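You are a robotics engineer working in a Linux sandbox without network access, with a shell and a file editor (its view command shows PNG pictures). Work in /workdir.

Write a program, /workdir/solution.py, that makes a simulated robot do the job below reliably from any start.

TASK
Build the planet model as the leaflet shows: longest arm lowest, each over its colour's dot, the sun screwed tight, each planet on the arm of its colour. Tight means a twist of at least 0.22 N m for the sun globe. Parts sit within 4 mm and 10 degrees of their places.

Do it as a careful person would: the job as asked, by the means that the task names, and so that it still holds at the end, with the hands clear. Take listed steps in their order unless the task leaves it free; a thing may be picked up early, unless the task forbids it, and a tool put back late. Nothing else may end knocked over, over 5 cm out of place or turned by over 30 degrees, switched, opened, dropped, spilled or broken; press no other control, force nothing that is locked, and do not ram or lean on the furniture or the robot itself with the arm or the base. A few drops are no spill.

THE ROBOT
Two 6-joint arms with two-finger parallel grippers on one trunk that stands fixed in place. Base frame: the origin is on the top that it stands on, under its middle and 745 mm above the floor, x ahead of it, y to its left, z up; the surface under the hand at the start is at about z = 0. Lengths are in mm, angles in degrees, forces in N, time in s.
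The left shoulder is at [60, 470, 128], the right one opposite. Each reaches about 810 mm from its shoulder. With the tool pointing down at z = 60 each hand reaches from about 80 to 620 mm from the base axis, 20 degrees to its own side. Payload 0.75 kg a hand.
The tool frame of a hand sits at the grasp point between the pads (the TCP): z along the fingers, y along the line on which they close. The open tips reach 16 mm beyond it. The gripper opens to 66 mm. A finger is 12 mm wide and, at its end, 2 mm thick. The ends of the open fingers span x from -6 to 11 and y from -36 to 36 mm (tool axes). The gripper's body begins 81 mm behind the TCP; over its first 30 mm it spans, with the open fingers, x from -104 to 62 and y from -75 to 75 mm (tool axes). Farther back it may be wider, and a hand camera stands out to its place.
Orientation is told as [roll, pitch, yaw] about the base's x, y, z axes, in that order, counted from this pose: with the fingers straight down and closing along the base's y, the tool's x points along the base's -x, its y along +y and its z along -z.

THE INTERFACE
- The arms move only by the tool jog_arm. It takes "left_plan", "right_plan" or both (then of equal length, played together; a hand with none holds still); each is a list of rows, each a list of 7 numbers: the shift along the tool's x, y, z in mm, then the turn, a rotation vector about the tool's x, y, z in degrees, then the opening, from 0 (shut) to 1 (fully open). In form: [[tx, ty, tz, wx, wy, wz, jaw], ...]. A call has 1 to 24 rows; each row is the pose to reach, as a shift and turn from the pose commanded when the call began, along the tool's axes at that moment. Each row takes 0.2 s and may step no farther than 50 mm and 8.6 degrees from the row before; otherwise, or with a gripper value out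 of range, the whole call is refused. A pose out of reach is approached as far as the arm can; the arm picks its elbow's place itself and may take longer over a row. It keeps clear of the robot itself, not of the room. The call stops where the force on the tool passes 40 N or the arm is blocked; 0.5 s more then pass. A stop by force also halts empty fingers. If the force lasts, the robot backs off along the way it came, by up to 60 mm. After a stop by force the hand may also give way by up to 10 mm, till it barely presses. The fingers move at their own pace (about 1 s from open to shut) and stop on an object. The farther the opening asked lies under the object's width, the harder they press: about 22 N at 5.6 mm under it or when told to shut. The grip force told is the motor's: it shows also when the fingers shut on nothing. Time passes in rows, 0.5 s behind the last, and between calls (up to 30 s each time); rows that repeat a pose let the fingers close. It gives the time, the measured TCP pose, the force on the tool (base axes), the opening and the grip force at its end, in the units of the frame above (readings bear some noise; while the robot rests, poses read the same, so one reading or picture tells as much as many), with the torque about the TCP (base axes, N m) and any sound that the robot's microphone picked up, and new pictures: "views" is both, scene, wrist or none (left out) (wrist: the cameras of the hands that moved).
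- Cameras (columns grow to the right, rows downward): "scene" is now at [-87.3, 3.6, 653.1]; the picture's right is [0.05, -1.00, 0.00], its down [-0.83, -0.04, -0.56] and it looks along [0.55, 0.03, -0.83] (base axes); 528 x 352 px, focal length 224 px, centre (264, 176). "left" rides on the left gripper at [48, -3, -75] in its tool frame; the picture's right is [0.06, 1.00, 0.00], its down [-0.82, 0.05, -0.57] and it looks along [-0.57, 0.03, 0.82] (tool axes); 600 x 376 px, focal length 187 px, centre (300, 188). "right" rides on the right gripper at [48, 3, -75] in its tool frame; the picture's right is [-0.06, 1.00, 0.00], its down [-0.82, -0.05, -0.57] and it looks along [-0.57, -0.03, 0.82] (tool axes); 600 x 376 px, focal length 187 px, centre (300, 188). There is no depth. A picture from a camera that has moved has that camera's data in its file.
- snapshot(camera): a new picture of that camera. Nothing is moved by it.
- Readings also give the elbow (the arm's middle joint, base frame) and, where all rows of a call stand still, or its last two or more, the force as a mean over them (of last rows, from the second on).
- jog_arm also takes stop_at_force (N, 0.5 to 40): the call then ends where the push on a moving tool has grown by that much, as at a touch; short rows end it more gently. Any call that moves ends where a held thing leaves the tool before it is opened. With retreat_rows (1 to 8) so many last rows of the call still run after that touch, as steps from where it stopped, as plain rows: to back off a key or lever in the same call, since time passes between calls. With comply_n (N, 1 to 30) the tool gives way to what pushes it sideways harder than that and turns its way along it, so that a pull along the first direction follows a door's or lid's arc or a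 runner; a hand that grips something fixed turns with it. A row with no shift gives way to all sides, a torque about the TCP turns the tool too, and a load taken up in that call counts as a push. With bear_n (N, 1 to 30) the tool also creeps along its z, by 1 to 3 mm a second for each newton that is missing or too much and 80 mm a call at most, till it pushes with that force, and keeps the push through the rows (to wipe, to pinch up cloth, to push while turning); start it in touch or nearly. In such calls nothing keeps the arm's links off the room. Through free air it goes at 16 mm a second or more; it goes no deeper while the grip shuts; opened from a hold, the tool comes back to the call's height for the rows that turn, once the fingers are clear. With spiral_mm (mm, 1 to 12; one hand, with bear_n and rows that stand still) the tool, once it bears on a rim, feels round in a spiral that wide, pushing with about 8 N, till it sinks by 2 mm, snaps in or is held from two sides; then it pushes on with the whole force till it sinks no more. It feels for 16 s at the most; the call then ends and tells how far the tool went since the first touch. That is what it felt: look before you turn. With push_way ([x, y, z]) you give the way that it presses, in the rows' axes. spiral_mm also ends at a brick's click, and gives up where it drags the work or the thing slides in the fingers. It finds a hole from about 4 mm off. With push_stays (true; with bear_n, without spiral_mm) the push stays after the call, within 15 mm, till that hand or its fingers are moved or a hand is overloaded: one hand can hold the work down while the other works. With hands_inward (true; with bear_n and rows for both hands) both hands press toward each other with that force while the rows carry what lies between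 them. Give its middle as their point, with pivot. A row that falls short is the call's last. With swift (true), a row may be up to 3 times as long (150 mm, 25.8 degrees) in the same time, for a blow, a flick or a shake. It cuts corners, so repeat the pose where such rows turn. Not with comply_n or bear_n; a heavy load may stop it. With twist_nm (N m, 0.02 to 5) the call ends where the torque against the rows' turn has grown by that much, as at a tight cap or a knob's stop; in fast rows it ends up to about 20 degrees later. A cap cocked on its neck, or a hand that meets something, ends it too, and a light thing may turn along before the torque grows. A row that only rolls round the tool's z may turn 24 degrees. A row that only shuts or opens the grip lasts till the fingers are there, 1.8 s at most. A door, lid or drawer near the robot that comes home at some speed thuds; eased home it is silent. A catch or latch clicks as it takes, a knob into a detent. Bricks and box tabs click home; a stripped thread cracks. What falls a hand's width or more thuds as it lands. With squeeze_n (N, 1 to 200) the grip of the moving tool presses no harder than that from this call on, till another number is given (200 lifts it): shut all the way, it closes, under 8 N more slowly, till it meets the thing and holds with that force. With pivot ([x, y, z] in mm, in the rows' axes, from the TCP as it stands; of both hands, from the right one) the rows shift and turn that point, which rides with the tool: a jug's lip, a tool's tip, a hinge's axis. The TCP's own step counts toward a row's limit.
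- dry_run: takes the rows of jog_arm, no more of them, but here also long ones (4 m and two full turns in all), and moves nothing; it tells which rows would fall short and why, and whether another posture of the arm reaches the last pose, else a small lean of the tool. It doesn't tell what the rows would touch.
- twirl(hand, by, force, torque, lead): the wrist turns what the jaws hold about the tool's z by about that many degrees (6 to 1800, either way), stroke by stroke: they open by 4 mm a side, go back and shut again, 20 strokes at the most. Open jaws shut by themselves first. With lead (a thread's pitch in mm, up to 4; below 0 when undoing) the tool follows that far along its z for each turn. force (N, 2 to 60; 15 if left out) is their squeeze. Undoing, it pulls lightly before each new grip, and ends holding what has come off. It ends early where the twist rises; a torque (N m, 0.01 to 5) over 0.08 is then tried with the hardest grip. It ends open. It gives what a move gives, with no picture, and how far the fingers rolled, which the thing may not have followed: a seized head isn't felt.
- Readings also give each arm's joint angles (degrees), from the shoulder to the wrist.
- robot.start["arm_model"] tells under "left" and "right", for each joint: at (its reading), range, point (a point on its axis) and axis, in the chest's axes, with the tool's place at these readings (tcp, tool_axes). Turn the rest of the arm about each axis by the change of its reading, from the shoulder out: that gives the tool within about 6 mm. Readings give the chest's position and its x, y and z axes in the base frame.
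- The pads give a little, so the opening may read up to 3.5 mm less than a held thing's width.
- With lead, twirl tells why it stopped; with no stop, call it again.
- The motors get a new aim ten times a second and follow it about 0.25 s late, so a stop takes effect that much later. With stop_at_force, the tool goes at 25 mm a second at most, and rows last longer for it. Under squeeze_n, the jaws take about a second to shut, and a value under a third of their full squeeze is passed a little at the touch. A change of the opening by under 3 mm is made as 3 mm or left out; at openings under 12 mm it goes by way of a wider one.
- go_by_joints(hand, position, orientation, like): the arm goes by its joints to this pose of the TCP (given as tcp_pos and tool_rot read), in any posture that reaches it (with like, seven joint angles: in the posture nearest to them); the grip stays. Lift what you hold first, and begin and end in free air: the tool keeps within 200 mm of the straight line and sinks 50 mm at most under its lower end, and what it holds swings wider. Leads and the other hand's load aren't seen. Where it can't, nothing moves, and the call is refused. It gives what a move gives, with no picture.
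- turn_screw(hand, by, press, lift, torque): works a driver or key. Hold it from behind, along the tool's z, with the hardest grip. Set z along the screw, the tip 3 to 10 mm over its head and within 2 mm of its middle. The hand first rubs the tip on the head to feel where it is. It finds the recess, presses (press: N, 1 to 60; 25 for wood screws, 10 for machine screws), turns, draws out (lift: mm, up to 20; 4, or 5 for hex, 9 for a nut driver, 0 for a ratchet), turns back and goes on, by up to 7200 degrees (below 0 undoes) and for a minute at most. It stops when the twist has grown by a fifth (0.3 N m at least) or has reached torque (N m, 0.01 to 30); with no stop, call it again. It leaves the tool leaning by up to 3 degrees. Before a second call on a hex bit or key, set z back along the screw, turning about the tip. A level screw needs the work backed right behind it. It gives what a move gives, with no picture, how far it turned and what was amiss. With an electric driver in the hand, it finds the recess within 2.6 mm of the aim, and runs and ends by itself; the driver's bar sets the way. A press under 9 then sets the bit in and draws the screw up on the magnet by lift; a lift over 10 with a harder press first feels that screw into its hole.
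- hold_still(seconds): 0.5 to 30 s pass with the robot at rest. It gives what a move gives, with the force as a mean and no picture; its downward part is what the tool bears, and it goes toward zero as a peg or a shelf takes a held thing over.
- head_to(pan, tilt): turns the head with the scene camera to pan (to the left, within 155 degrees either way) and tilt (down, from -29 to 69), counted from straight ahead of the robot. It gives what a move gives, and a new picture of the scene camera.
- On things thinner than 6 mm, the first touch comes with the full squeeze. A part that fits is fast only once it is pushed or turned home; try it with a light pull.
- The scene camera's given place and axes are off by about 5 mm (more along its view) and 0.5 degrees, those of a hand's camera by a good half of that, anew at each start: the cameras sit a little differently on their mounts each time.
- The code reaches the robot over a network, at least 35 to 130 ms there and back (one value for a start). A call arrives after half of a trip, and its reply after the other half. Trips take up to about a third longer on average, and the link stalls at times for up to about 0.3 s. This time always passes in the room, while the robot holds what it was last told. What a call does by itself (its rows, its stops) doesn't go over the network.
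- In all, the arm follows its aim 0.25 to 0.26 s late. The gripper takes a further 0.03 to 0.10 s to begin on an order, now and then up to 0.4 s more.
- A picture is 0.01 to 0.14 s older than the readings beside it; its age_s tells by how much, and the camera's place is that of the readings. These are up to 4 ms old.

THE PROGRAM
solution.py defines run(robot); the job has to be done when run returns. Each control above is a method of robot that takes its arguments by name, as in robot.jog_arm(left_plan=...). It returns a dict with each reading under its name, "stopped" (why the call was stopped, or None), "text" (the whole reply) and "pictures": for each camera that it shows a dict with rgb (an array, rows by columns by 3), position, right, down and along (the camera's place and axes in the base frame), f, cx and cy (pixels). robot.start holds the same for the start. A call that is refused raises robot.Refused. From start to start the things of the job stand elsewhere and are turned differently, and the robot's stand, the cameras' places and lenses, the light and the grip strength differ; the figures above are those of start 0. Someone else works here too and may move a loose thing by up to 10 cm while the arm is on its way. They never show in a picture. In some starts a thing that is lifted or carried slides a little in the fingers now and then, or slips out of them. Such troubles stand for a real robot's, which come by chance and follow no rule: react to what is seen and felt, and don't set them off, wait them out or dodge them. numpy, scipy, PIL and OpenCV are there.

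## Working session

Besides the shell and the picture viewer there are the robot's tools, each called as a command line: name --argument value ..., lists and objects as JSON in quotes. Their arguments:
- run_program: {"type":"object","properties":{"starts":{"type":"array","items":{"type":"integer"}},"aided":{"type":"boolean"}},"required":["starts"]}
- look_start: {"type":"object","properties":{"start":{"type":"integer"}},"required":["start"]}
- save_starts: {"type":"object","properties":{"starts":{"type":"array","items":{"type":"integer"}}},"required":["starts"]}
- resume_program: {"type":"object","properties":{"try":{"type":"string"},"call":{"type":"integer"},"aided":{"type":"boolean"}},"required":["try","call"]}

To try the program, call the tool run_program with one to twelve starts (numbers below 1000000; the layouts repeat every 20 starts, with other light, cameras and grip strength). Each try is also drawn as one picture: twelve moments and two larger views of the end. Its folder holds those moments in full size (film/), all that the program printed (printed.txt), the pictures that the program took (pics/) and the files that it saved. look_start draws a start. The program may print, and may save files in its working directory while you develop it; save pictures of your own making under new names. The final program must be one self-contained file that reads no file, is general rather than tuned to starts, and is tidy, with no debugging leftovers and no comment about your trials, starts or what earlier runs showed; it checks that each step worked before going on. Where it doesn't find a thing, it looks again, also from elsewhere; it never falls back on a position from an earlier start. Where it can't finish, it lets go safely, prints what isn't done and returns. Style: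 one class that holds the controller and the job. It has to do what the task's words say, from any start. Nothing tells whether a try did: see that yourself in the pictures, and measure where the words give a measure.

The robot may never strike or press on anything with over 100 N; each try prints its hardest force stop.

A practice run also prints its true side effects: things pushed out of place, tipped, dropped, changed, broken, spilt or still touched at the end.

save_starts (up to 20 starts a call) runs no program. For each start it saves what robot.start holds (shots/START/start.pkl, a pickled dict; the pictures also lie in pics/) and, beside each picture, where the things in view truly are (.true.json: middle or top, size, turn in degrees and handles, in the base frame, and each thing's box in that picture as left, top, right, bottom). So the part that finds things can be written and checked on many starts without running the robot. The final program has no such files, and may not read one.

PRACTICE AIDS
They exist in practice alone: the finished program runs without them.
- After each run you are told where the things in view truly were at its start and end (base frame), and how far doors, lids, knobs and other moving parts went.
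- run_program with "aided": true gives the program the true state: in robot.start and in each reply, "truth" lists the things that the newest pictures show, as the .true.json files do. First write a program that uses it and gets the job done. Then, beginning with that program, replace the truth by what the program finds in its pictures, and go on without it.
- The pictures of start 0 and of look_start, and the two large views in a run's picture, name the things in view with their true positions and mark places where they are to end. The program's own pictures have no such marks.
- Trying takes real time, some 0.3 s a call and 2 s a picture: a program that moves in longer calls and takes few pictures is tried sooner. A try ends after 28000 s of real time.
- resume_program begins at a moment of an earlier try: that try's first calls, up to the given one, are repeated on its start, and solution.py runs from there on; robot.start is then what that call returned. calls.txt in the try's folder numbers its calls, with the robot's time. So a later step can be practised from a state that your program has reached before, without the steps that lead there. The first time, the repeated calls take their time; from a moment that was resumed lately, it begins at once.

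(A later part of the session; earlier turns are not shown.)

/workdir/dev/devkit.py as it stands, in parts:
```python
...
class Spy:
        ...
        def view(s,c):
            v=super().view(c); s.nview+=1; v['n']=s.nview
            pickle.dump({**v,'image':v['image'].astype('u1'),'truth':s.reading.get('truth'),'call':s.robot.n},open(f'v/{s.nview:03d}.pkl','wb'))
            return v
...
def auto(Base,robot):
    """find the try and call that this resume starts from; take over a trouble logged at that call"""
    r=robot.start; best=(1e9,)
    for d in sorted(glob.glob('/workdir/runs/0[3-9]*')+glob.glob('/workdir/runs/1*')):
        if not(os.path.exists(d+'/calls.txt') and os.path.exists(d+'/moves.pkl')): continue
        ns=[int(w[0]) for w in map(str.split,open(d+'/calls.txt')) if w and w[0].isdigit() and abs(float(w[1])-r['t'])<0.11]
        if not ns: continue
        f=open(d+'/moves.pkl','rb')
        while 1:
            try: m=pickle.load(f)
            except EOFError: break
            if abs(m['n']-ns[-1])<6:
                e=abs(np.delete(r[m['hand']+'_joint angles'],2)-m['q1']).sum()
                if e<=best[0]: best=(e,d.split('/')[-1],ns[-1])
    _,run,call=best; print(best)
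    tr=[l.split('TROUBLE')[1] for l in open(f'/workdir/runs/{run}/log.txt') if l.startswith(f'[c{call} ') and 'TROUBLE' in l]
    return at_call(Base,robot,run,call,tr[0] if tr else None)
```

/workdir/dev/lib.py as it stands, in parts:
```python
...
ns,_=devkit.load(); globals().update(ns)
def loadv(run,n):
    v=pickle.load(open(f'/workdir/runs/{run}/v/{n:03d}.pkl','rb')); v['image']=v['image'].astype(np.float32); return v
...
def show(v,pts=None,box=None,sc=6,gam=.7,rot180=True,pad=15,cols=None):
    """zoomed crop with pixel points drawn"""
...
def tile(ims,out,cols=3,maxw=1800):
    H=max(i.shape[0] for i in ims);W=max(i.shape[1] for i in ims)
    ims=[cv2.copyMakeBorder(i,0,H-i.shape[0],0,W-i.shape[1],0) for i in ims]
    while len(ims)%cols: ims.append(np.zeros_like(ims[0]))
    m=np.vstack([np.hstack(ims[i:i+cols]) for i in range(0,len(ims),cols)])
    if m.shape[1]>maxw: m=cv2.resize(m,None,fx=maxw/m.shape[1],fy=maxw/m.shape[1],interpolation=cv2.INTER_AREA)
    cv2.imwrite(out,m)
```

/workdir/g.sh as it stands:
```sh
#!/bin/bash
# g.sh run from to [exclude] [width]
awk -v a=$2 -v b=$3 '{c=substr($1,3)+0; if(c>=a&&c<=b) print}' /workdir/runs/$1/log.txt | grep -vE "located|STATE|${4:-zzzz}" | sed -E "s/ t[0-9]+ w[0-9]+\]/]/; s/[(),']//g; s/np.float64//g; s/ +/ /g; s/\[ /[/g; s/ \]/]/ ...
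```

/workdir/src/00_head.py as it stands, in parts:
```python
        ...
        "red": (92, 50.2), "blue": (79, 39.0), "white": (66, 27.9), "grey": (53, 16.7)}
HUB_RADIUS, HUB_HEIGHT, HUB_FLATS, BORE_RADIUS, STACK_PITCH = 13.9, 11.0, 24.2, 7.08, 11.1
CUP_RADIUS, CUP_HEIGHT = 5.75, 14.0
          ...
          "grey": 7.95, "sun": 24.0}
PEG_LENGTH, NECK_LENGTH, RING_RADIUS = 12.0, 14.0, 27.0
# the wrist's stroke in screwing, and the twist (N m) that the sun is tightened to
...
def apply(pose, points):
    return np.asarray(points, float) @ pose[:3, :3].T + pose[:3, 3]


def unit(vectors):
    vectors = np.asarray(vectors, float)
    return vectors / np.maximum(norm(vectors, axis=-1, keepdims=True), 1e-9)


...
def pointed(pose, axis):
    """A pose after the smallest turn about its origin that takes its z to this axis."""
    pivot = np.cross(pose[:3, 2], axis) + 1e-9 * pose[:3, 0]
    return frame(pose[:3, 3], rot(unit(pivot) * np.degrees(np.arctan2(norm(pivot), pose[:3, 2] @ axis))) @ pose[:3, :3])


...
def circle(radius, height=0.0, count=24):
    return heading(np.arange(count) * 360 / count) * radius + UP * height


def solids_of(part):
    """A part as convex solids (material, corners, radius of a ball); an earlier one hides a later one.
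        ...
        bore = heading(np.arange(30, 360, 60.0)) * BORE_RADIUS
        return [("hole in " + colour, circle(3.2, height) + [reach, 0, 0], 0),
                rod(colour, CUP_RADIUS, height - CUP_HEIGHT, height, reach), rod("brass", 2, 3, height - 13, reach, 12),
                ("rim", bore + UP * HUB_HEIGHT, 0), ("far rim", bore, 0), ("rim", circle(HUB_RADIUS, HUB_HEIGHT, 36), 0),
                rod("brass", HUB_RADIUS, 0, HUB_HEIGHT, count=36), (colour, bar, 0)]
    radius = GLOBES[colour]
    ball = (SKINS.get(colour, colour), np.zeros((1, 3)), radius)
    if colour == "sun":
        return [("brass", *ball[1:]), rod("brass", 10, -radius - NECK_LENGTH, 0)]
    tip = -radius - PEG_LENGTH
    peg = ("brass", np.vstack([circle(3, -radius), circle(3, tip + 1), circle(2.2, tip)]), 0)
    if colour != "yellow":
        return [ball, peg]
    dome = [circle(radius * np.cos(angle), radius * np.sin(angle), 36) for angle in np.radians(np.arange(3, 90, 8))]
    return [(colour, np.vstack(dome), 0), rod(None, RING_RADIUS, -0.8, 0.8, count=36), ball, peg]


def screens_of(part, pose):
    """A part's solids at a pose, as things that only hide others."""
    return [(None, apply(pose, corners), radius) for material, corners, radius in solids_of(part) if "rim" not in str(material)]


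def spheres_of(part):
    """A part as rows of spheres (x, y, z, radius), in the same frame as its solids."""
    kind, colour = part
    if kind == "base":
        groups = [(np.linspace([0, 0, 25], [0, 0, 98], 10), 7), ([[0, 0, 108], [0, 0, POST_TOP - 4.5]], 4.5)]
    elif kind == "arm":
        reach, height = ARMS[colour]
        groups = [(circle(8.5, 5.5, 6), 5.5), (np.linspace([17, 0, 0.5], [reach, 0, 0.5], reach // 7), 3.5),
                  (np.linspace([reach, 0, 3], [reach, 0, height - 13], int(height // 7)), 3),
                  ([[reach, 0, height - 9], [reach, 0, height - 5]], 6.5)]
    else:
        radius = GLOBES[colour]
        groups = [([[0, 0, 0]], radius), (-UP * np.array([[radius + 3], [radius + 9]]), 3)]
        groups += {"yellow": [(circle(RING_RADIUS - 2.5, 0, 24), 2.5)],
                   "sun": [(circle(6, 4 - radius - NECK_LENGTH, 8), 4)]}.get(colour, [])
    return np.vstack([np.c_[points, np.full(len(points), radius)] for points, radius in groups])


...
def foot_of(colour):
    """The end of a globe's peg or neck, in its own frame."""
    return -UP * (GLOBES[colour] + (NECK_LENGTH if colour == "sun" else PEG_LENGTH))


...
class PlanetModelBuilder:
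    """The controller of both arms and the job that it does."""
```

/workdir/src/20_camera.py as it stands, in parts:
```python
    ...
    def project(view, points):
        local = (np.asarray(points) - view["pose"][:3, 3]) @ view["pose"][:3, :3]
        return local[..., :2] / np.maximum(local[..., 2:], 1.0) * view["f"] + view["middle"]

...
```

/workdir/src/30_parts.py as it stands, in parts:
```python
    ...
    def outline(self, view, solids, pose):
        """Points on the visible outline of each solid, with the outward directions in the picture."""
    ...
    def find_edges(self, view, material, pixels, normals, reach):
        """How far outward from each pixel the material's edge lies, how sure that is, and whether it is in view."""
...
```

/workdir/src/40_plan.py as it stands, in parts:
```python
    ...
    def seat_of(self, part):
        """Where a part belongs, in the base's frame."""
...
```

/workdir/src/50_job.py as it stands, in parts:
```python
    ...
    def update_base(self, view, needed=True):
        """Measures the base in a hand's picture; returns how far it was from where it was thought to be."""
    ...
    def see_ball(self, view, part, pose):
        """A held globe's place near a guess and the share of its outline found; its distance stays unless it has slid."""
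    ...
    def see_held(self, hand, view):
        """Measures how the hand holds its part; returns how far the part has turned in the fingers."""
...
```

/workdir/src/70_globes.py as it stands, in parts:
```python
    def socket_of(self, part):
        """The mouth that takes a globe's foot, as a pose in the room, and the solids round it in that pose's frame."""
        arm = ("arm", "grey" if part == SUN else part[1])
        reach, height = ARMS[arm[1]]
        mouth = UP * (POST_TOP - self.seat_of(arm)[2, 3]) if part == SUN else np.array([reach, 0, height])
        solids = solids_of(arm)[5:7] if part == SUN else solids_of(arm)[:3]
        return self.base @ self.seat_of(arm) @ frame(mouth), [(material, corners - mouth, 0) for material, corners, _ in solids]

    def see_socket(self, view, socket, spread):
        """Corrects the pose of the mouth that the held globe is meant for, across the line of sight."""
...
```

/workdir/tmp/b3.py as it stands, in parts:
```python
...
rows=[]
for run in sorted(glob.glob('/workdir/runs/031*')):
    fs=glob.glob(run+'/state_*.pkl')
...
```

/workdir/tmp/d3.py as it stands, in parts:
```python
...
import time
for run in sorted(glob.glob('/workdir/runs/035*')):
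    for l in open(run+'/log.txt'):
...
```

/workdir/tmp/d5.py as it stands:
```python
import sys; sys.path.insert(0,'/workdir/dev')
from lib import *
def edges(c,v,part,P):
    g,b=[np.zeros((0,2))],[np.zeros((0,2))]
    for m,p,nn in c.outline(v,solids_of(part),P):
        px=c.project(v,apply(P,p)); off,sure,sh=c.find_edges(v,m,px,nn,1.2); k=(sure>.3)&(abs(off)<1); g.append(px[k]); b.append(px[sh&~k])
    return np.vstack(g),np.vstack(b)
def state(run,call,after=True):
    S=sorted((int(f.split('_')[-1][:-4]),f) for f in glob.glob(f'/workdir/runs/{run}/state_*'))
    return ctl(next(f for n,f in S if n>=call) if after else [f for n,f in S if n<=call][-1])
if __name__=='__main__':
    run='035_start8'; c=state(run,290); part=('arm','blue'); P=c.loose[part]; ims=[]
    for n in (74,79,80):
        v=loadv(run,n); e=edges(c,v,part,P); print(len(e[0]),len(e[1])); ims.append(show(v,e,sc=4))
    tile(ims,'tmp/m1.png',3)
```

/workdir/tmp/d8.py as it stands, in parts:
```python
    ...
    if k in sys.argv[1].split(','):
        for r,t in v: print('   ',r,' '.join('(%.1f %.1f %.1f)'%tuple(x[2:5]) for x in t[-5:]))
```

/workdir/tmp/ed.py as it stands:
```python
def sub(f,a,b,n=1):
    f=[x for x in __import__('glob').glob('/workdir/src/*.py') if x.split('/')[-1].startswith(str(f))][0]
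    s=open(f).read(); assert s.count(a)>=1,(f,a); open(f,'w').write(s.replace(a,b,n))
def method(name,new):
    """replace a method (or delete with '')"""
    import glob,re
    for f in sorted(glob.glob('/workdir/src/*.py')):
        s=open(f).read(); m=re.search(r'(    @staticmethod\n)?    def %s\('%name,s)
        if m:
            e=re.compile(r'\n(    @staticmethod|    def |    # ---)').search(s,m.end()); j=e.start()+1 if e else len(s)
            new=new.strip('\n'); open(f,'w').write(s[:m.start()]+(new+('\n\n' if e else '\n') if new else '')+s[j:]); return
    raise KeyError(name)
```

View /workdir/tmp/m1.png

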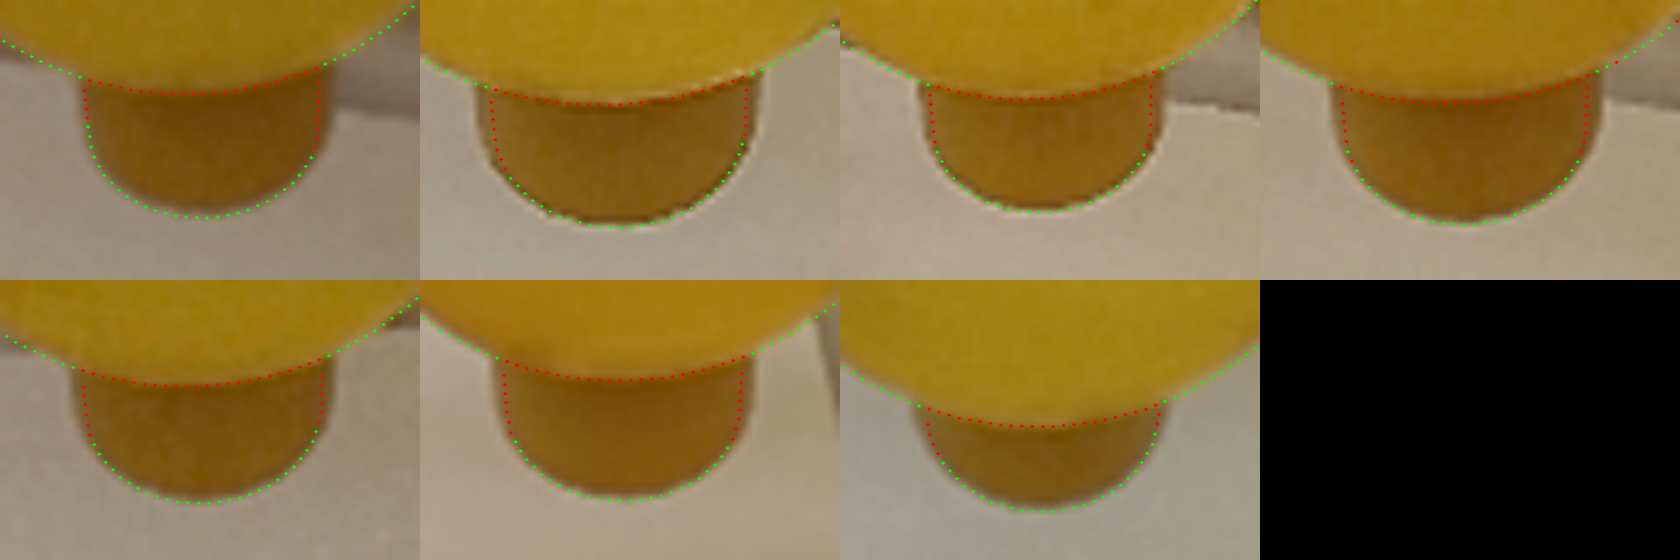

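```bash
cd /workdir && cat > tmp/d9.py <<'E'
import sys,re; sys.path.insert(0,'/workdir/tmp')
from d5 import *
col=sys.argv[1]
for run in sorted(glob.glob('runs/035*')+glob.glob('runs/031*')):
    run=run[5:]; L=open(f'runs/{run}/log.txt').readlines(); cur=None; T=[]; first=None
    for l in L:
        m=re.match(r"\[c(\d+) v(\d+).*held \('globe', '(\w+)'",l)
        if m: cur=m[3]; last=m
        if cur==col and '] try' in l:
            T.append(list(map(float,l.split('try')[1].split()))); first=first or last
    if not T: continue
    c=state(run,int(first[1]),False); part,g=c.held['right']; v=loadv(run,c.nview); P=v['tool']@g; T=np.array(T)
    s=unit(P[:3,3]-v['pose'][:3,3]); o=[]
    for n in (c.nview,c.nview+1,c.nview+2):
        v=loadv(run,n); P=v['tool']@g; s=unit(P[:3,3]-v['pose'][:3,3])
        F,su=c.fit([v],solids_of(part)[:-1],P,[2,2,5]+[4 if col=='yellow' else .01]*3,(3,2,1.5,1.2),pointed(P,s)); o.append((F[:3,3]-P[:3,3])@s)
    R=''
    if col=='sun':
        v=loadv(run,c.nview); P=v['tool']@g; R=[]
        for r in (10,10.5,10.8,11,11.2,11.5):
            sol=screens_of(part,np.eye(4))[:-1]+[('brass',np.vstack([circle(r,-38),circle(r,0)]),0)]
            F,su=c.fit([v],sol,P,[.01]*3+[6]*3,(4,2,1.5,1.2)); e=[]
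            for m_,p,nn in c.outline(v,sol,F):
                off,sure,_=c.find_edges(v,m_,c.project(v,apply(F,p)),nn,2); e.append(off[(sure>.3)&(abs(nn[:,0])>.9)].mean())
            R.append(round(float(e[0]),1))
    print(run[2:].replace('_start','/'),'grip',g[:3,3].round(1),'w',c.reading['right_gripper_width'],'free',np.round(o,1),'blocked',np.median(T[:-1,4]).round(1) if len(T)>1 else '-','in',T[-1,2:4].round(1),R)
E
for c in sun orange yellow purple; do echo $c; python tmp/d9.py $c 2>/dev/null; done
```

```text
sun
1/1 grip [ 2.1 -0.1  7.4] w 46.2 free [-0.  -0.2  0. ] blocked 1.6 in [-1.7  0.6] [1.7, 1.0, 0.8, 0.4, 0.2, -0.2]
1/12 grip [ 2.3 -0.2  6.6] w 46.5 free [ 0.  -0.2 -0.2] blocked 1.6 in [-3.  -0.1] [0.9, 1.0, 0.5, 0.2, 0.1, -0.2]
1/15 grip [ 2.1 -0.1  7.2] w 45.9 free [-0.   0.1 -0. ] blocked 1.0 in [-1.   1.4] [1.7, 1.1, 0.7, 0.4, 0.2, -0.1]
5/1 grip [ 1.1 -0.3  5.6] w 46.2 free [0.6 0.5 0.5] blocked 1.5 in [-1.6  2.2] [1.4, 0.8, 0.5, 0.2, 0.1, -0.2]
5/10 grip [ 0.  -0.1  2.9] w 44.1 free [-0.   0.1  0. ] blocked 1.3 in [-1.9  2. ] [1.2, 1.1, 0.7, 0.5, 0.2, -0.1]
5/18 grip [ 0.9 -0.1  7. ] w 46.2 free [0.1 0.2 0.1] blocked 1.5 in [-2.2  2.1] [1.5, 0.9, 0.7, 0.3, 0.2, -0.1]
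5/3 grip [ 3.  -0.3  7.7] w 45.9 free [0.7 0.8 0.7] blocked 1.7 in [-2.   0.8] [1.7, 1.1, 0.8, 0.4, 0.2, -0.1]
5/6 grip [ 1.9 -0.1  7.8] w 45.8 free [0.3 0.3 0.2] blocked 1.4 in [-2.6 -1.5] [0.4, 0.7, 0.6, 0.4, 0.1, -0.2]
5/7 grip [ 1.7 -0.   7.2] w 44.2 free [-0.  -0.1 -0.2] blocked 1.2 in [-2.1 -0.3] [1.6, 1.1, 0.7, 0.5, 0.2, -0.1]
5/8 grip [ 3.1 -0.2  7.6] w 44.8 free [0.  0.1 0.1] blocked 1.9 in [-3.3  1. ] [1.7, 1.0, 0.7, 0.4, 0.2, -0.1]
5/9 grip [ 4.6 -0.1 13.7] w 44.1 free [0.1 0.  0.1] blocked 1.2 in [-1.8  0.3] [1.2, 1.0, 0.6, 0.4, 0.3, -0.1]
orange
1/1 grip [ 2.3 -0.2  7.2] w 37.3 free [-1.  -0.7 -0.7] blocked - in [-1.4 -0.1] 
1/12 grip [2.4 0.2 7.6] w 36.6 free [-0.9 -1.1 -0.9] blocked 0.5 in [0.7 0.5] 
1/15 grip [ 3.6 -0.   5.6] w 37.4 free [-0.2  0.  -0.1] blocked - in [-0.8  0.2] 
5/1 grip [ 4.2 -0.2  6.3] w 37.3 free [-0.1  0.3  0.2] blocked 2.0 in [-2.5  0. ] 
5/10 grip [1.8 0.2 7.3] w 37.8 free [-0.6 -0.8 -0.9] blocked - in [-0.9  0.1] 
5/18 grip [ 2.1 -0.   6.6] w 38.1 free [-0.7 -0.7 -0.7] blocked 1.2 in [-1.5  0.1] 
5/3 grip [1.9 0.4 6.5] w 37.7 free [-1.5 -1.6 -1.5] blocked - in [-0.7  0.1] 
5/6 grip [ 2.6 -0.1  7. ] w 37.7 free [-0.1 -0.6 -0.4] blocked 2.0 in [-2.  -0.3] 
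5/7 grip [ 3.1 -0.1  5.9] w 37.4 free [-0.   0.3  0.2] blocked 2.0 in [-1.8  0. ] 
5/8 grip [3.3 0.1 7.5] w 37.8 free [-0.9 -0.8 -0.8] blocked - in [-1.  -0.1] 
5/9 grip [ 2.  -0.1  6.5] w 36.4 free [-0.9 -0.7 -0.7] blocked - in [-0.2  0.4] 
yellow
1/15 grip [ 1.5 -0.1  7.3] w 52.0 free [-2.7 -2.5 -2.6] blocked - in [1.7 0.9] 
5/1 grip [ 2.2 -0.2  7.6] w 52.1 free [-2.7 -2.5 -2.4] blocked - in [-0.   1.3] 
5/10 grip [ 2.8 -0.   6.4] w 52.5 free [-0.2  0.1  0. ] blocked 1.6 in [-2.4  0.7] 
5/18 grip [ 0.9 -0.1  7.4] w 51.9 free [-2.6 -2.7 -2.7] blocked 1.5 in [1.2 0.5] 
5/3 grip [3.  0.1 7.7] w 52.5 free [-1.8 -1.5 -1.5] blocked - in [1.2 0.2] 
5/6 grip [ 2.6 -0.1  7.7] w 52.0 free [-1.4  2.6  3.1] blocked 2.5 in [-3.1  0.4] 
5/7 grip [2.7 0.6 8. ] w 52.7 free [-1.9 -1.3 -1.6] blocked 1.8 in [-2.1  1.3] 
5/8 grip [3.7 0.1 6.4] w 52.5 free [-0.1  0.1 -0.1] blocked 1.6 in [-3.4  0. ] 
5/9 grip [ 1.9 -0.1  7.3] w 51.8 free [-2.6  0.3  1. ] blocked 2.1 in [-2.9  0.2] 
purple
1/15 grip [ 1.4 -0.1  9.2] w 24.1 free [ 0.1 -0.1 -0.1] blocked -1.6 in [1.6 0.2] 
5/1 grip [ 1.6 -0.2 10.1] w 24.8 free [ 0.1 -0.3  2.8] blocked -0.6 in [1.  0.6] 
5/10 grip [ 2.7 -0.   9.1] w 25.0 free [0.9 0.9 0.7] blocked -2.8 in [1.8 0.1] 
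5/18 grip [ 1.8 -0.3  8.4] w 24.6 free [0.1 0.1 0.3] blocked -1.3 in [ 0.8 -0.1] 
5/3 grip [ 1.8 -0.1  9.2] w 24.8 free [-0.   0.1  0.2] blocked -1.6 in [-0.2  0.2] 
5/6 grip [-0.6 -0.   9.2] w 24.4 free [0.1 0.3 0.2] blocked 0.6 in [-0.8  0.3] 
5/7 grip [1.8 0.  8.1] w 24.8 free [0.7 0.9 0.4] blocked - in [0.9 0.3] 
5/8 grip [ 1.7 -0.   8.9] w 24.5 free [0.5 0.5 0.5] blocked -0.4 in [1.  0.5] 
5/9 grip [ 3.3 -0.1  9.7] w 24.1 free [0.1 0.2 0. ] blocked -0.4 in [ 0.1 -0.2] 
```

```bash
cd /workdir && python - <<'E'
import sys; sys.path.insert(0,'/workdir/tmp')
from ed import *
sub('00','rod("brass", 10, -radius - NECK_LENGTH, 0)','rod("brass", NECK_RADIUS, -radius - NECK_LENGTH, 0)')
sub('00','PEG_LENGTH, NECK_LENGTH, RING_RADIUS = 12.0, 14.0, 27.0','PEG_LENGTH, NECK_LENGTH, NECK_RADIUS, RING_RADIUS = 12.0, 14.0, 11.3, 27.0')
sub('00','circle(6, 4 - radius - NECK_LENGTH, 8), 4','circle(NECK_RADIUS - 4, 4 - radius - NECK_LENGTH, 8), 4')
E
cat > tmp/d10.py <<'E'
import sys,re; sys.path.insert(0,'/workdir/tmp')
from d5 import *
import lib
def replay(run,col,verbose=False):
    L=open(f'runs/{run}/log.txt').readlines(); cur=None; ev=[]; start=None
    for l in L:
        m=re.match(r"\[c(\d+) v(\d+).*?\] (\w+) ?(.*)",l)
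        if not m: continue
        if m[3]=='gripped': cur=m[4].startswith(f"('globe', '{col}'"); ev=[] if cur else ev; start=int(m[1]) if cur else start
        if cur and m[3] in('held','socket','try','base','mounted'): ev.append((m[3],int(m[2])))
        if m[3]=='mounted': cur=False
    if not any(e[0]=='try' for e in ev): return None
    c=state(run,start); c.note=print if verbose else (lambda *w:None); part=('globe',col); c.mounted={p:c.seat_of(p) for p in c.mounted}; socket=None; T=[]; V={}; un=0
    for e,n in ev:
        if n not in V: V={n:loadv(run,n)}
        v=V[n]
        if e=='base' and c.update_base(v,False)>=0 and ('held',n) in ev[ev.index((e,n)):]: socket=None
        if e=='held': c.see_held('right',v); un+=c.unseen>0
        if e=='socket':
            try: socket=c.see_socket(v,c.socket_of(part)[0] if socket is None else socket,3 if socket is None else 1.2)
            except Trouble: pass
        if e=='try':
            s=unit(socket[:3,3]-v['pose'][:3,3]); a=unit(s*[1,1,0]); m=apply(c.see_ball(v,part,v['tool']@c.held['right'][1])[0],foot_of(col))-socket[:3,3]
            T.append([m@a,m@np.cross(UP,a),m[2]])
    return np.array(T),un
if __name__=='__main__':
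  for a in sys.argv[3:]: k,x=a.split('='); lib.ns[k]=float(x)
  A=[]
  for run in sorted(glob.glob('runs/'+sys.argv[2])):
    r=replay(run[5:],sys.argv[1])
    if r: T,un=r; A.append([*T[-1,:2],np.median(T[:-1,2]) if len(T)>1 else np.nan]); print(run[7:].replace('_start','/'),'unseen',un,' '.join('(%.1f %.1f %.1f)'%tuple(x) for x in T[-6:]))
  print(np.nanmean(A,0),np.nanstd(A,0))
E
python tmp/d10.py sun '03[15]*' NECK_LENGTH=14.6 STACK_PITCH=11.0; grep -h "mounted ('arm" runs/035*/log.txt | sed -E "s/.*arm', '(\w+)'\) \[([^]]*)\].*/\1 \2/" | awk '{s[$1]+=$4; n[$1]++} END{for(k in s) printf "%s %.2f; ", k, s[k]/n[k]}'
```

```text
1/1 unseen 0 (3.2 -0.6 0.9) (0.2 -0.6 -5.2)
1/12 unseen 0 (1.5 0.8 0.9) (1.7 0.8 0.8) (2.4 1.9 0.8) (3.5 0.7 0.8) (1.8 1.9 0.9) (-0.4 0.8 -6.2)
1/15 unseen 0 (2.9 -0.5 0.2) (0.7 0.4 -5.3)
5/1 unseen 0 (2.1 0.0 1.0) (0.7 1.3 1.0) (1.2 -0.3 0.8) (3.0 -0.1 0.7) (1.5 2.6 0.5) (0.2 1.2 -6.9)
5/10 unseen 0 (3.6 -1.2 0.1) (0.3 1.2 -6.2)
5/18 unseen 0 (1.9 1.5 0.7) (-0.4 1.2 -5.5)
5/3 unseen 0 (4.4 -0.8 0.9) (1.0 -2.7 1.1) (-0.2 -0.0 -5.5)
5/6 unseen 0 (2.0 -0.1 0.4) (2.3 -1.5 0.4) (2.4 -1.6 0.4) (4.2 -0.0 0.8) (2.9 -0.3 1.0) (1.5 -0.7 -5.7)
5/7 unseen 0 (2.8 0.4 0.5) (2.6 0.5 0.6) (0.8 0.7 0.2) (-0.3 0.5 -5.7)
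5/8 unseen 0 (1.5 0.8 1.1) (2.3 -0.5 1.1) (1.7 -0.9 0.9) (2.0 -0.4 1.0) (2.6 -0.1 1.3) (-1.4 -0.1 -5.0)
5/9 unseen 7 (1.2 1.5 0.3) (1.2 1.4 0.5) (1.3 -0.6 0.4) (4.9 1.3 0.6) (1.4 0.7 0.3) (-0.2 1.2 -4.4)
[0.01 0.47 0.66] [0.7  0.7  0.32]
orange 1.00; purple 0.45; grey -0.87; red 0.98; white -0.46; yellow 0.92; blue -0.06; teal 0.87; 
```

```bash
cd /workdir && python - <<'E'
import sys,glob,re; sys.path.insert(0,'/workdir/tmp')
from ed import *
sub('00','12.0, 14.0, 11.3, 27.0','12.0, 14.9, 11.3, 27.0')
sub('00','BORE_RADIUS, STACK_PITCH = 13.9, 11.0, 24.2, 7.08, 11.1','BORE_RADIUS = 13.9, 11.0, 24.2, 7.08')
for f in glob.glob('src/*.py'): s=open(f).read(); open(f,'w').write(s.replace('STACK_PITCH','HUB_HEIGHT'))
E
cat > tmp/d11.py <<'E'
import sys; sys.path.insert(0,'/workdir/tmp')
from d10 import *
col=sys.argv[1]; sh=PlanetModelBuilder.see_held; O=[]
def spy(s,h,v):
    r=sh(s,h,v); O.append([*apply(s.held[h][1],foot_of(col))[:2],s.unseen]); return r
PlanetModelBuilder.see_held=spy
for run in sorted(glob.glob('runs/'+sys.argv[2])):
    O.clear()
    if replay(run[5:],col): A=np.array(O); print(run[7:].replace('_start','/'),' '.join('(%.1f %.1f)'%tuple(x[:2]-A[0,:2])+'?'*int(x[2]) for x in A[1:9]))
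E
python tmp/d11.py sun '03[15]*'; python tmp/d11.py orange '03[15]*';python tmp/d11.py yellow '03[15]*'
```

```text
1/1 (-0.1 -0.0) (0.0 -0.0) (0.8 -0.1)
1/12 (0.0 -0.1) (0.1 -0.0) (1.4 -0.1) (1.7 -0.2) (2.4 -0.2) (2.7 -0.7) (3.1 -0.8) (3.3 -1.0)
1/15 (0.0 -0.0) (0.2 -0.0) (0.2 -0.1)
5/1 (-0.1 -0.1) (0.1 -0.0) (1.3 -0.0) (2.3 -0.2) (2.0 -0.2) (2.4 -0.2) (3.9 -0.4) (4.6 -0.6)
5/10 (-0.0 0.0) (0.0 0.1) (0.5 -0.0)
5/18 (0.2 -0.1) (0.3 -0.1) (1.0 -0.2)
5/3 (-0.1 -0.0) (0.0 0.0) (0.7 -0.1) (1.3 -0.0)
5/6 (-1.2 1.8) (-1.2 1.8) (-1.1 1.9) (-1.1 2.0) (-0.7 2.2) (-0.3 2.3) (-0.2 2.4) (0.2 2.6)
5/7 (0.1 0.0) (0.1 -0.1) (0.2 0.1) (0.2 0.0) (0.2 -0.0)
5/8 (-0.0 0.0) (0.1 -0.0) (1.0 -0.1) (1.2 -0.2) (1.6 -0.3) (2.0 -0.4) (2.9 -0.5) (3.1 -0.6)
5/9 (0.0 -0.0) (0.0 -0.1) (0.0 -0.1)? (0.6 0.1) (0.5 0.1) (0.6 0.1) (0.5 0.0) (0.5 0.1)
1/1 (0.0 -0.1) (-0.0 0.0)
1/12 (-0.0 -0.0) (-0.1 0.0) (0.3 0.2) (0.0 0.0) (-0.2 -0.0)
1/15 (-0.1 0.1) (0.0 0.2)
5/1 (-0.2 0.0) (-0.2 0.3) (-0.4 0.2)
5/10 (0.0 -0.1) (0.0 0.2)
5/18 (-0.0 -0.1) (-0.0 0.1) (0.5 0.0)
5/3 (-0.1 -0.1) (-0.1 0.0)
5/6 (-0.0 -0.1) (0.0 -0.1) (0.0 -0.1) (-0.1 -0.2)
5/7 (-0.0 0.1) (-0.0 0.1) (-0.0 0.2)
5/8 (0.1 0.1) (0.1 0.1)
5/9 (0.1 0.1) (-0.0 0.1)
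1/15 (0.0 -0.1) (-0.2 -0.0)
5/1 (-0.1 -0.0) (-0.8 -0.3)
5/10 (0.1 0.1) (0.1 0.0) (1.5 0.0)
5/18 (0.1 -0.1) (-0.1 -0.1) (0.1 -0.1)
5/3 (-0.0 0.0) (0.0 0.0)
5/6 (3.0 -0.0) (2.8 -0.0) (3.0 -0.2)
5/7 (0.3 0.0) (0.1 0.1) (0.5 0.1) (1.1 -0.1)
5/8 (0.2 -0.1) (0.0 -0.2) (1.0 -0.3) (1.3 -0.5)
5/9 (3.3 -0.2) (3.3 -0.2)? (3.3 -0.2)?? (3.3 -0.2)??? (3.5 -0.2) (3.5 -0.2) (3.3 -0.3) (3.3 -0.3)?
```

```bash
cd /workdir && ./g.sh 035_start18 780 835 "at grip" 120;  echo; ./g.sh 035_start3 785 812 "at grip" 120
```

```text
[c781 v163] socket 0.81 [0.52 -0.08 0.21]
[c781 v163] try 0.2 0.35 0.35 0.4 -5.67 -6.11
[c781 v163] rest 6.28 [-2.3 -5.1 0.2]
[c782 v163] rest 1.38 [-0.8 -2.5 4.4]
[c785 v164] mounted globe red [-0.01 0.03 0.38] 0.69
[c788 v166] peg orange [-0.23 -0.94 0.25] 3.09 22.51
[c790 v167] pick globe orange [412.36 -215.79 41.99] [412.46 -216.54 42.76] [412.43 -216.23 42.19] 0.72 77.8
[c798 v167] gripped globe orange 37.0 39.0 22.2
[c801 v168] foot True 0.3
[c801 v168] held globe orange [1.8 0. 6.93] [-0.67 -0.01 -0.74] 79.7 0.84 37.0 1
[c804 v169] base 0.0 [261.63 -5.74 0.] 148.89 0.0
[c804 v169] foot True 0.3
[c804 v169] held globe orange [1.8 0. 6.93] [-0.67 -0.01 -0.74] 79.7 0.67 37.0 2
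[c804 v169] TROUBLE the orange globe has moved in the fingers
[c805 v170] foot True 0.3
[c805 v170] held globe orange [1.8 0. 6.93] [-0.67 -0.01 -0.74] 79.7 0.67 37.0 3
[c807 v171] foot True 0.3
[c807 v171] held globe orange [1.8 0. 6.93] [-0.67 -0.01 -0.74] 79.7 0.82 37.0 4
[c809 v171] put down globe orange [128.63 -221.15 29.93] 62.03
[c815 v173] TROUBLE the orange globe isnt where it was
[c824 v179] peg orange [-0.03 0.9 0.43] 1.37 -0.92
[c824 v179] peg yellow [0.24 -0.07 0.97] 0.01 23.07
[c824 v179] peg teal [-0.01 0.16 0.99] 0.03 20.18
[c824 v179] peg purple [0.26 0.11 0.96] 0.6 22.56
[c831 v181] peg orange [-0.06 0.87 0.48] 6.85 0.41
[c834 v182] pick globe orange [107.9 -315.65 19.97] [107.42 -314.97 21.13] [107.57 -315.33 20.11] 0.85 62.55

[c787 v161] peg orange [0.06 -0.96 0.28] 3.35 24.23
[c789 v162] pick globe orange [427.39 -219.05 43.73] [427.98 -219.74 43.99] [427.89 -219.5 43.57] 0.81 70.8
[c797 v162] gripped globe orange 37.4 39.0 32.5
[c800 v163] foot True 0.3
[c800 v163] held globe orange [2.46 0. 6.31] [-0.58 0. -0.82] 93.06 0.82 37.4 1
[c803 v164] base 0.76 [237.1 -10.57 -1.16] 28.82 0.15
[c803 v164] foot True 0.3
[c803 v164] held globe orange [2.46 0. 6.31] [-0.58 0. -0.82] 93.06 0.58 37.4 2
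[c803 v164] TROUBLE the orange globe has moved in the fingers
[c804 v165] foot True 0.3
[c804 v165] held globe orange [2.46 0. 6.31] [-0.58 0. -0.82] 93.06 0.58 37.4 3
[c806 v166] foot True 0.3
[c806 v166] held globe orange [2.46 0. 6.31] [-0.58 0. -0.82] 93.06 0.85 37.4 4
[c808 v166] put down globe orange [130.31 -220.25 32.66] 70.29
```

```bash
cd /workdir && cat > tmp/d12.py <<'E'
import sys,re,glob,numpy as np
for run in sorted(glob.glob('/workdir/runs/'+sys.argv[1])):
    p=None; why=''
    for l in open(run+'/log.txt'):
        m=re.search(r"pick \((.*?)\) .*\[([^]]*)\] \S+ (\S+)",l)
        if m: why='from %s t%s'%(np.array(m[2].split(),float).round(),m[3])
        if 'TROUBLE' in l: why+=' T'
        m=re.search(r"\[c(\d+).*put down \((.*?)\) \[(.*)\] (\S+)",l)
        if m: p=m; w=why
        m=re.search(r"located \((.*?)\) \S+ \S+ \[(.*)\] (\S+)",l)
        if m and p and m[1]==p[2]:
            a,b=np.array(p[3].split(),float),np.array(m[2].split(),float); print(run.split('/')[-1][1:].replace('_start','/'),'c'+p[1],re.sub("[',]",'',p[2]),w,'at',a.round(),'t'+p[4],'moved',(b-a).round(),'t'+m[3]); p=None
E
python tmp/d12.py '03[15]*' | sed -E 's/ +/ /g; s/\. / /g; s/\.\]/]/g'; grep -h "peg" runs/03[15]*/log.txt | sed -E 's/\[c([0-9]+)[^]]*\]/\1/; s/[][]//g' | awk '$1>45 && $8>16.5 && $6<0.8 {print $3,$4,$5,$6,$7,$8}' | tr '\n' ';'
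```

```text
31/1 c175 arm teal from [197 421 8] t0.34 at [291 561 -1] t0.88 moved [-10 4 2] t0.34
31/12 c397 globe sun from [ 395 -271 30] t97.24 at [ 290 -500 22] t72.68 moved [-0 1 -1] t71.75
31/12 c656 globe blue from [ 424 -225 19] t147.94 at [ 390 -560 9] t142.39 moved [ 0 -2 0] t145.64
31/12 c677 globe blue from [ 390 -562 10] t145.64 at [ 291 -500 10] t110.22 moved [ 3 -2 -1] t113.61
31/12 c705 globe blue from [ 294 -501 9] t113.61 at [ 290 -500 9] t79.84 moved [-1 0 1] t64.74
35/1 c157 arm teal from [200 417 8] t0.32 at [191 139 -0] t0.79 moved [-0 1 0] t0.83
35/1 c778 globe grey from [ 326 -412 29] t0.0 T at [ 129 -202 11] t59.04 moved [-2 -5 -4] t67.33
35/10 c153 arm teal from [160 392 15] t86.93 at [231 142 2] t10.24 moved [-2 -6 -2] t0.71
35/10 c656 globe sun from [ 440 -442 48] t0.0 T at [ 128 -182 22] t64.84 moved [-7 -2 -1] t85.98
35/10 c1131 globe teal from [ 169 -303 25] t70.1 at [ 151 -261 22] t69.34 moved [ 22 -13 -10] t66.61
35/18 c679 globe blue from [ 512 -228 12] t65.1 at [ 130 -220 11] t74.07 moved [-5 -1 0] t65.32
35/18 c736 globe red from [ 173 -329 21] t72.67 at [ 129 -219 20] t6.8 moved [3 1 0] t0.0
35/18 c809 globe orange from [ 412 -216 42] t77.8 T at [ 129 -221 30] t62.03 moved [-21 -93 -11] t65.2
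35/3 c808 globe orange from [ 428 -220 44] t70.8 T at [ 130 -220 33] t70.29 moved [-0 -0 -1] t0.0
35/6 c450 globe sun from [ 450 -122 22] t79.73 at [ 131 -218 23] t67.86 moved [-13 -10 0] t73.28
35/6 c914 globe orange from [ 349 -140 33] t52.57 T at [ 132 -235 31] t65.82 moved [ 12 111 -12] t65.74
35/7 c3574 globe red from [ 179 -444 22] t53.19 at [ 134 -239 19] t68.03 moved [-12 -28 -10] t74.64
35/8 c911 globe teal from [ 187 -367 26] t58.44 T at [ 130 -241 24] t63.64 moved [ -2 81 -11] t71.04
35/9 c109 arm purple from [139 379 -0] t0.49 at [130 219 -2] t1.58 moved [1 1 2] t0.06
35/9 c231 arm orange from [296 281 7] t19.17 at [150 260 4] t5.06 moved [-1 -3 -2] t8.58
orange 0.71 -0.3 0.64 3.51 22.04;orange -0.81 -0.52 -0.26 1.7 23.45;orange 0.71 -0.3 0.64 2.48 21.42;orange 0.58 -0.58 0.58 0.96 22.12;orange -0.23 -0.94 0.25 3.09 22.51;grey -0.6 -0.73 0.33 1.6 21.43;orange 0.06 -0.96 0.28 3.35 24.23;purple -0.49 0.56 0.67 0.34 21.95;sun 0.63 0.47 0.62 1.28 125.38;grey -0.83 -0.33 0.44 1.36 19.94;orange -0.87 -0.31 0.38 0.55 21.39;
```

```bash
cd /workdir && ./g.sh 035_start1 758 778 "at grip|foot|base|peg" 120;  echo; ./g.sh 035_start8 636 672 "at grip|foot|base|peg" 120; echo; ./g.sh 035_start6 462 600 "at grip|foot|socket|held|peg" 120
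```

```text
[c762 v142] gripped globe grey 14.2 15.9 20.6
[c765 v143] held globe grey [1.32 -0.21 11.68] [-0.4 -0.03 -0.92] -147.64 0.57 14.2 0
[c767 v144] held globe grey [1.32 -0.21 11.68] [-0.4 -0.03 -0.92] -147.64 0.18 13.9 1
[c767 v144] socket 0.69 [0.54 0.23 0.07]
[c770 v145] held globe grey [1.32 -0.21 11.68] [-0.4 -0.03 -0.92] -147.64 0.21 13.9 2
[c770 v145] TROUBLE the grey globe has moved in the fingers
[c773 v146] held globe grey [1.32 -0.21 11.68] [-0.4 -0.03 -0.92] -147.64 0.16 13.9 3
[c775 v147] held globe grey [1.43 0.28 11.68] [-0.4 0.01 -0.92] -148.05 0.37 13.9 0
[c778 v147] put down globe grey [128.88 -201.77 10.75] 59.04

[c642 v146] gripped globe grey 14.3 15.9 29.7
[c645 v147] held globe grey [1.84 -0.1 11.35] [-0.39 0.05 -0.92] -133.12 0.57 14.3 0
[c647 v148] held globe grey [1.84 -0.1 11.35] [-0.39 0.05 -0.92] -133.12 0.21 14.3 1
[c647 v148] socket 0.72 [0.9 0.46 0.13]
[c650 v149] held globe grey [1.84 -0.1 11.35] [-0.39 0.05 -0.92] -133.12 0.12 14.3 2
[c650 v149] TROUBLE the grey globe has moved in the fingers
[c653 v150] held globe grey [1.86 -0.26 11.4] [-0.39 0.04 -0.92] -132.86 0.33 14.3 0
[c655 v151] held globe grey [1.86 -0.26 11.4] [-0.39 0.04 -0.92] -132.86 0.23 14.3 1
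[c655 v151] socket 0.76 [0.91 0.47 0.14]
[c658 v152] held globe grey [1.86 -0.26 11.4] [-0.39 0.04 -0.92] -132.86 0.15 14.3 2
[c658 v152] TROUBLE the grey globe has moved in the fingers
[c661 v153] held globe grey [2.18 -0.2 10.89] [-0.38 0.04 -0.92] -133.18 0.37 14.3 0
[c663 v154] held globe grey [2.41 -0.34 10.44] [-0.38 0.03 -0.92] -132.61 0.37 14.3 0
[c663 v154] socket 0.76 [1.11 0.62 0.18]
[c666 v155] held globe grey [2.41 -0.34 10.44] [-0.38 0.03 -0.92] -132.61 0.17 14.0 1
[c666 v155] socket 0.68 [0.19 -0.19 0.05]

[c462 v106] gripped globe sun 46.3 48.0 33.1
[c467 v108] base 0.0 [261.43 -11.82 0.] 146.01 0.0
[c467 v108] base 0.0 [261.43 -11.82 0.] 146.01 0.0
[c467 v108] TROUBLE the bases dots dont show
[c469 v110] base 0.86 [263.27 -13.61 0.56] 148.06 0.07
[c471 v111] base 0.08 [263.15 -13.69 -0.02] 148.05 0.0
[c484 v113] try 0.0 0.31 0.31 -0.71 1.58 1.53
[c493 v115] try 2.2 0.3 -1.18 0.14 1.23 0.1
[c503 v117] try 2.5 0.16 -1.44 0.98 1.36 -0.17
[c515 v119] try 2.4 0.15 -1.34 -0.4 1.34 0.06
[c525 v121] try 2.6 0.33 -1.19 -0.49 1.37 0.09
[c532 v123] try 2.6 0.22 0.11 1.05 1.63 -0.26
[c543 v125] try 2.6 0.35 -1.55 0.29 1.74 -0.33
[c553 v127] try 2.9 0.32 -2.64 -1.48 -4.67 -6.46
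[c555 v128] mounted globe sun [0.54 1.01 -2.74] 0.29
[c555 v128] TROUBLE the sun isnt seated
[c566 v131] base 0.77 [262.42 -14.37 0.64] 148.12 0.08
[c569 v132] base 0.81 [262.7 -14.2 0.45] 148.02 0.04
[c569 v132] sun [-1.09 -0.33 148.71] 0.88
[c577 v133] base 0.81 [262.71 -13.96 0.56] 148.13 0.1
[c577 v133] sun [-1.07 -0.42 147.89] 0.83
[c588 v134] base 0.82 [262.53 -14.23 0.5] 148.06 0.06
[c588 v134] sun [-1.1 -0.39 147.] 0.86
[c597 v135] base 0.81 [262.82 -14.19 0.42] 148.1 0.12
[c597 v135] sun [-1.21 -0.45 145.87] 0.87
```

```bash
cd /workdir && cat > tmp/h1.py <<'E'
import sys; sys.path.insert(0,'/workdir/tmp')
from d5 import *
# h1.py run:call:view[:half] -> held overlay
ims=[]
for a in sys.argv[1:]:
    w=a.split(':'); run=w[0]; c=state(run,int(w[1]),False); hand=list(c.held)[0]; part,g=c.held[hand]; v=loadv(run,int(w[2])); h=int(w[3]) if len(w)>3 else 40
    e=edges(c,v,part,v['tool']@g); p=c.project(v,(v['tool']@g)[:3,3]).astype(int); ims.append(show(v,e,box=[p[0]-h,p[1]-h-h//4,p[0]+h,p[1]+h-h//4],sc=200/h))
tile(ims,'/workdir/tmp/m1.png',min(4,len(ims)))
E
python tmp/h1.py 035_start1:770:143 035_start1:770:144 035_start1:770:145 035_start8:650:149 035_start6:467:108:110 035_start6:467:128:110 035_start9:1203:$(grep -m1 "^\[c1203 " runs/035_start9/log.txt | sed -E 's/.* v([0-9]+) .*/\1/'):80 035_start10:648:$(grep -m1 "^\[c648 " runs/035_start10/log.txt | sed -E 's/.* v([0-9]+) .*/\1/'):80;  ./g.sh 035_start10 640 648 "at grip|base|socket" 120;  ./g.sh 035_start9 1195 1215 "at grip|base|socket" 120
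```

```text
[c645 v125] try 1.7 2.33 3.19 3.83 2.1 -1.01
[c648 v126] foot True 0.3
[c648 v126] held globe sun [-4.68 -0.22 -1.24] [-0.8 0.28 -0.53] 166.74 0.32 42.0 0
[c648 v126] TROUBLE the sun has moved in the fingers
[c1200 v247] try 2.4 0.08 -1.78 0.56 1.52 -0.3
[c1203 v248] foot True 0.3
[c1203 v248] held globe yellow [6.34 0.04 9.83] [-0.58 0.01 -0.82] -162.07 0.71 51.8 2
[c1203 v248] TROUBLE the yellow globe has moved in the fingers
[c1206 v249] foot False 0.58
[c1206 v249] held globe yellow [6.32 0.03 9.82] [-0.58 0.01 -0.82] -162.77 0.7 51.8 0
[c1208 v250] foot False 0.58
[c1208 v250] held globe yellow [6.3 0. 9.81] [-0.58 0.01 -0.82] -164.58 0.74 51.8 0
[c1211 v251] foot True 0.3
[c1211 v251] held globe yellow [6.3 0. 9.81] [-0.58 0.01 -0.82] -164.58 0.78 51.8 1
```

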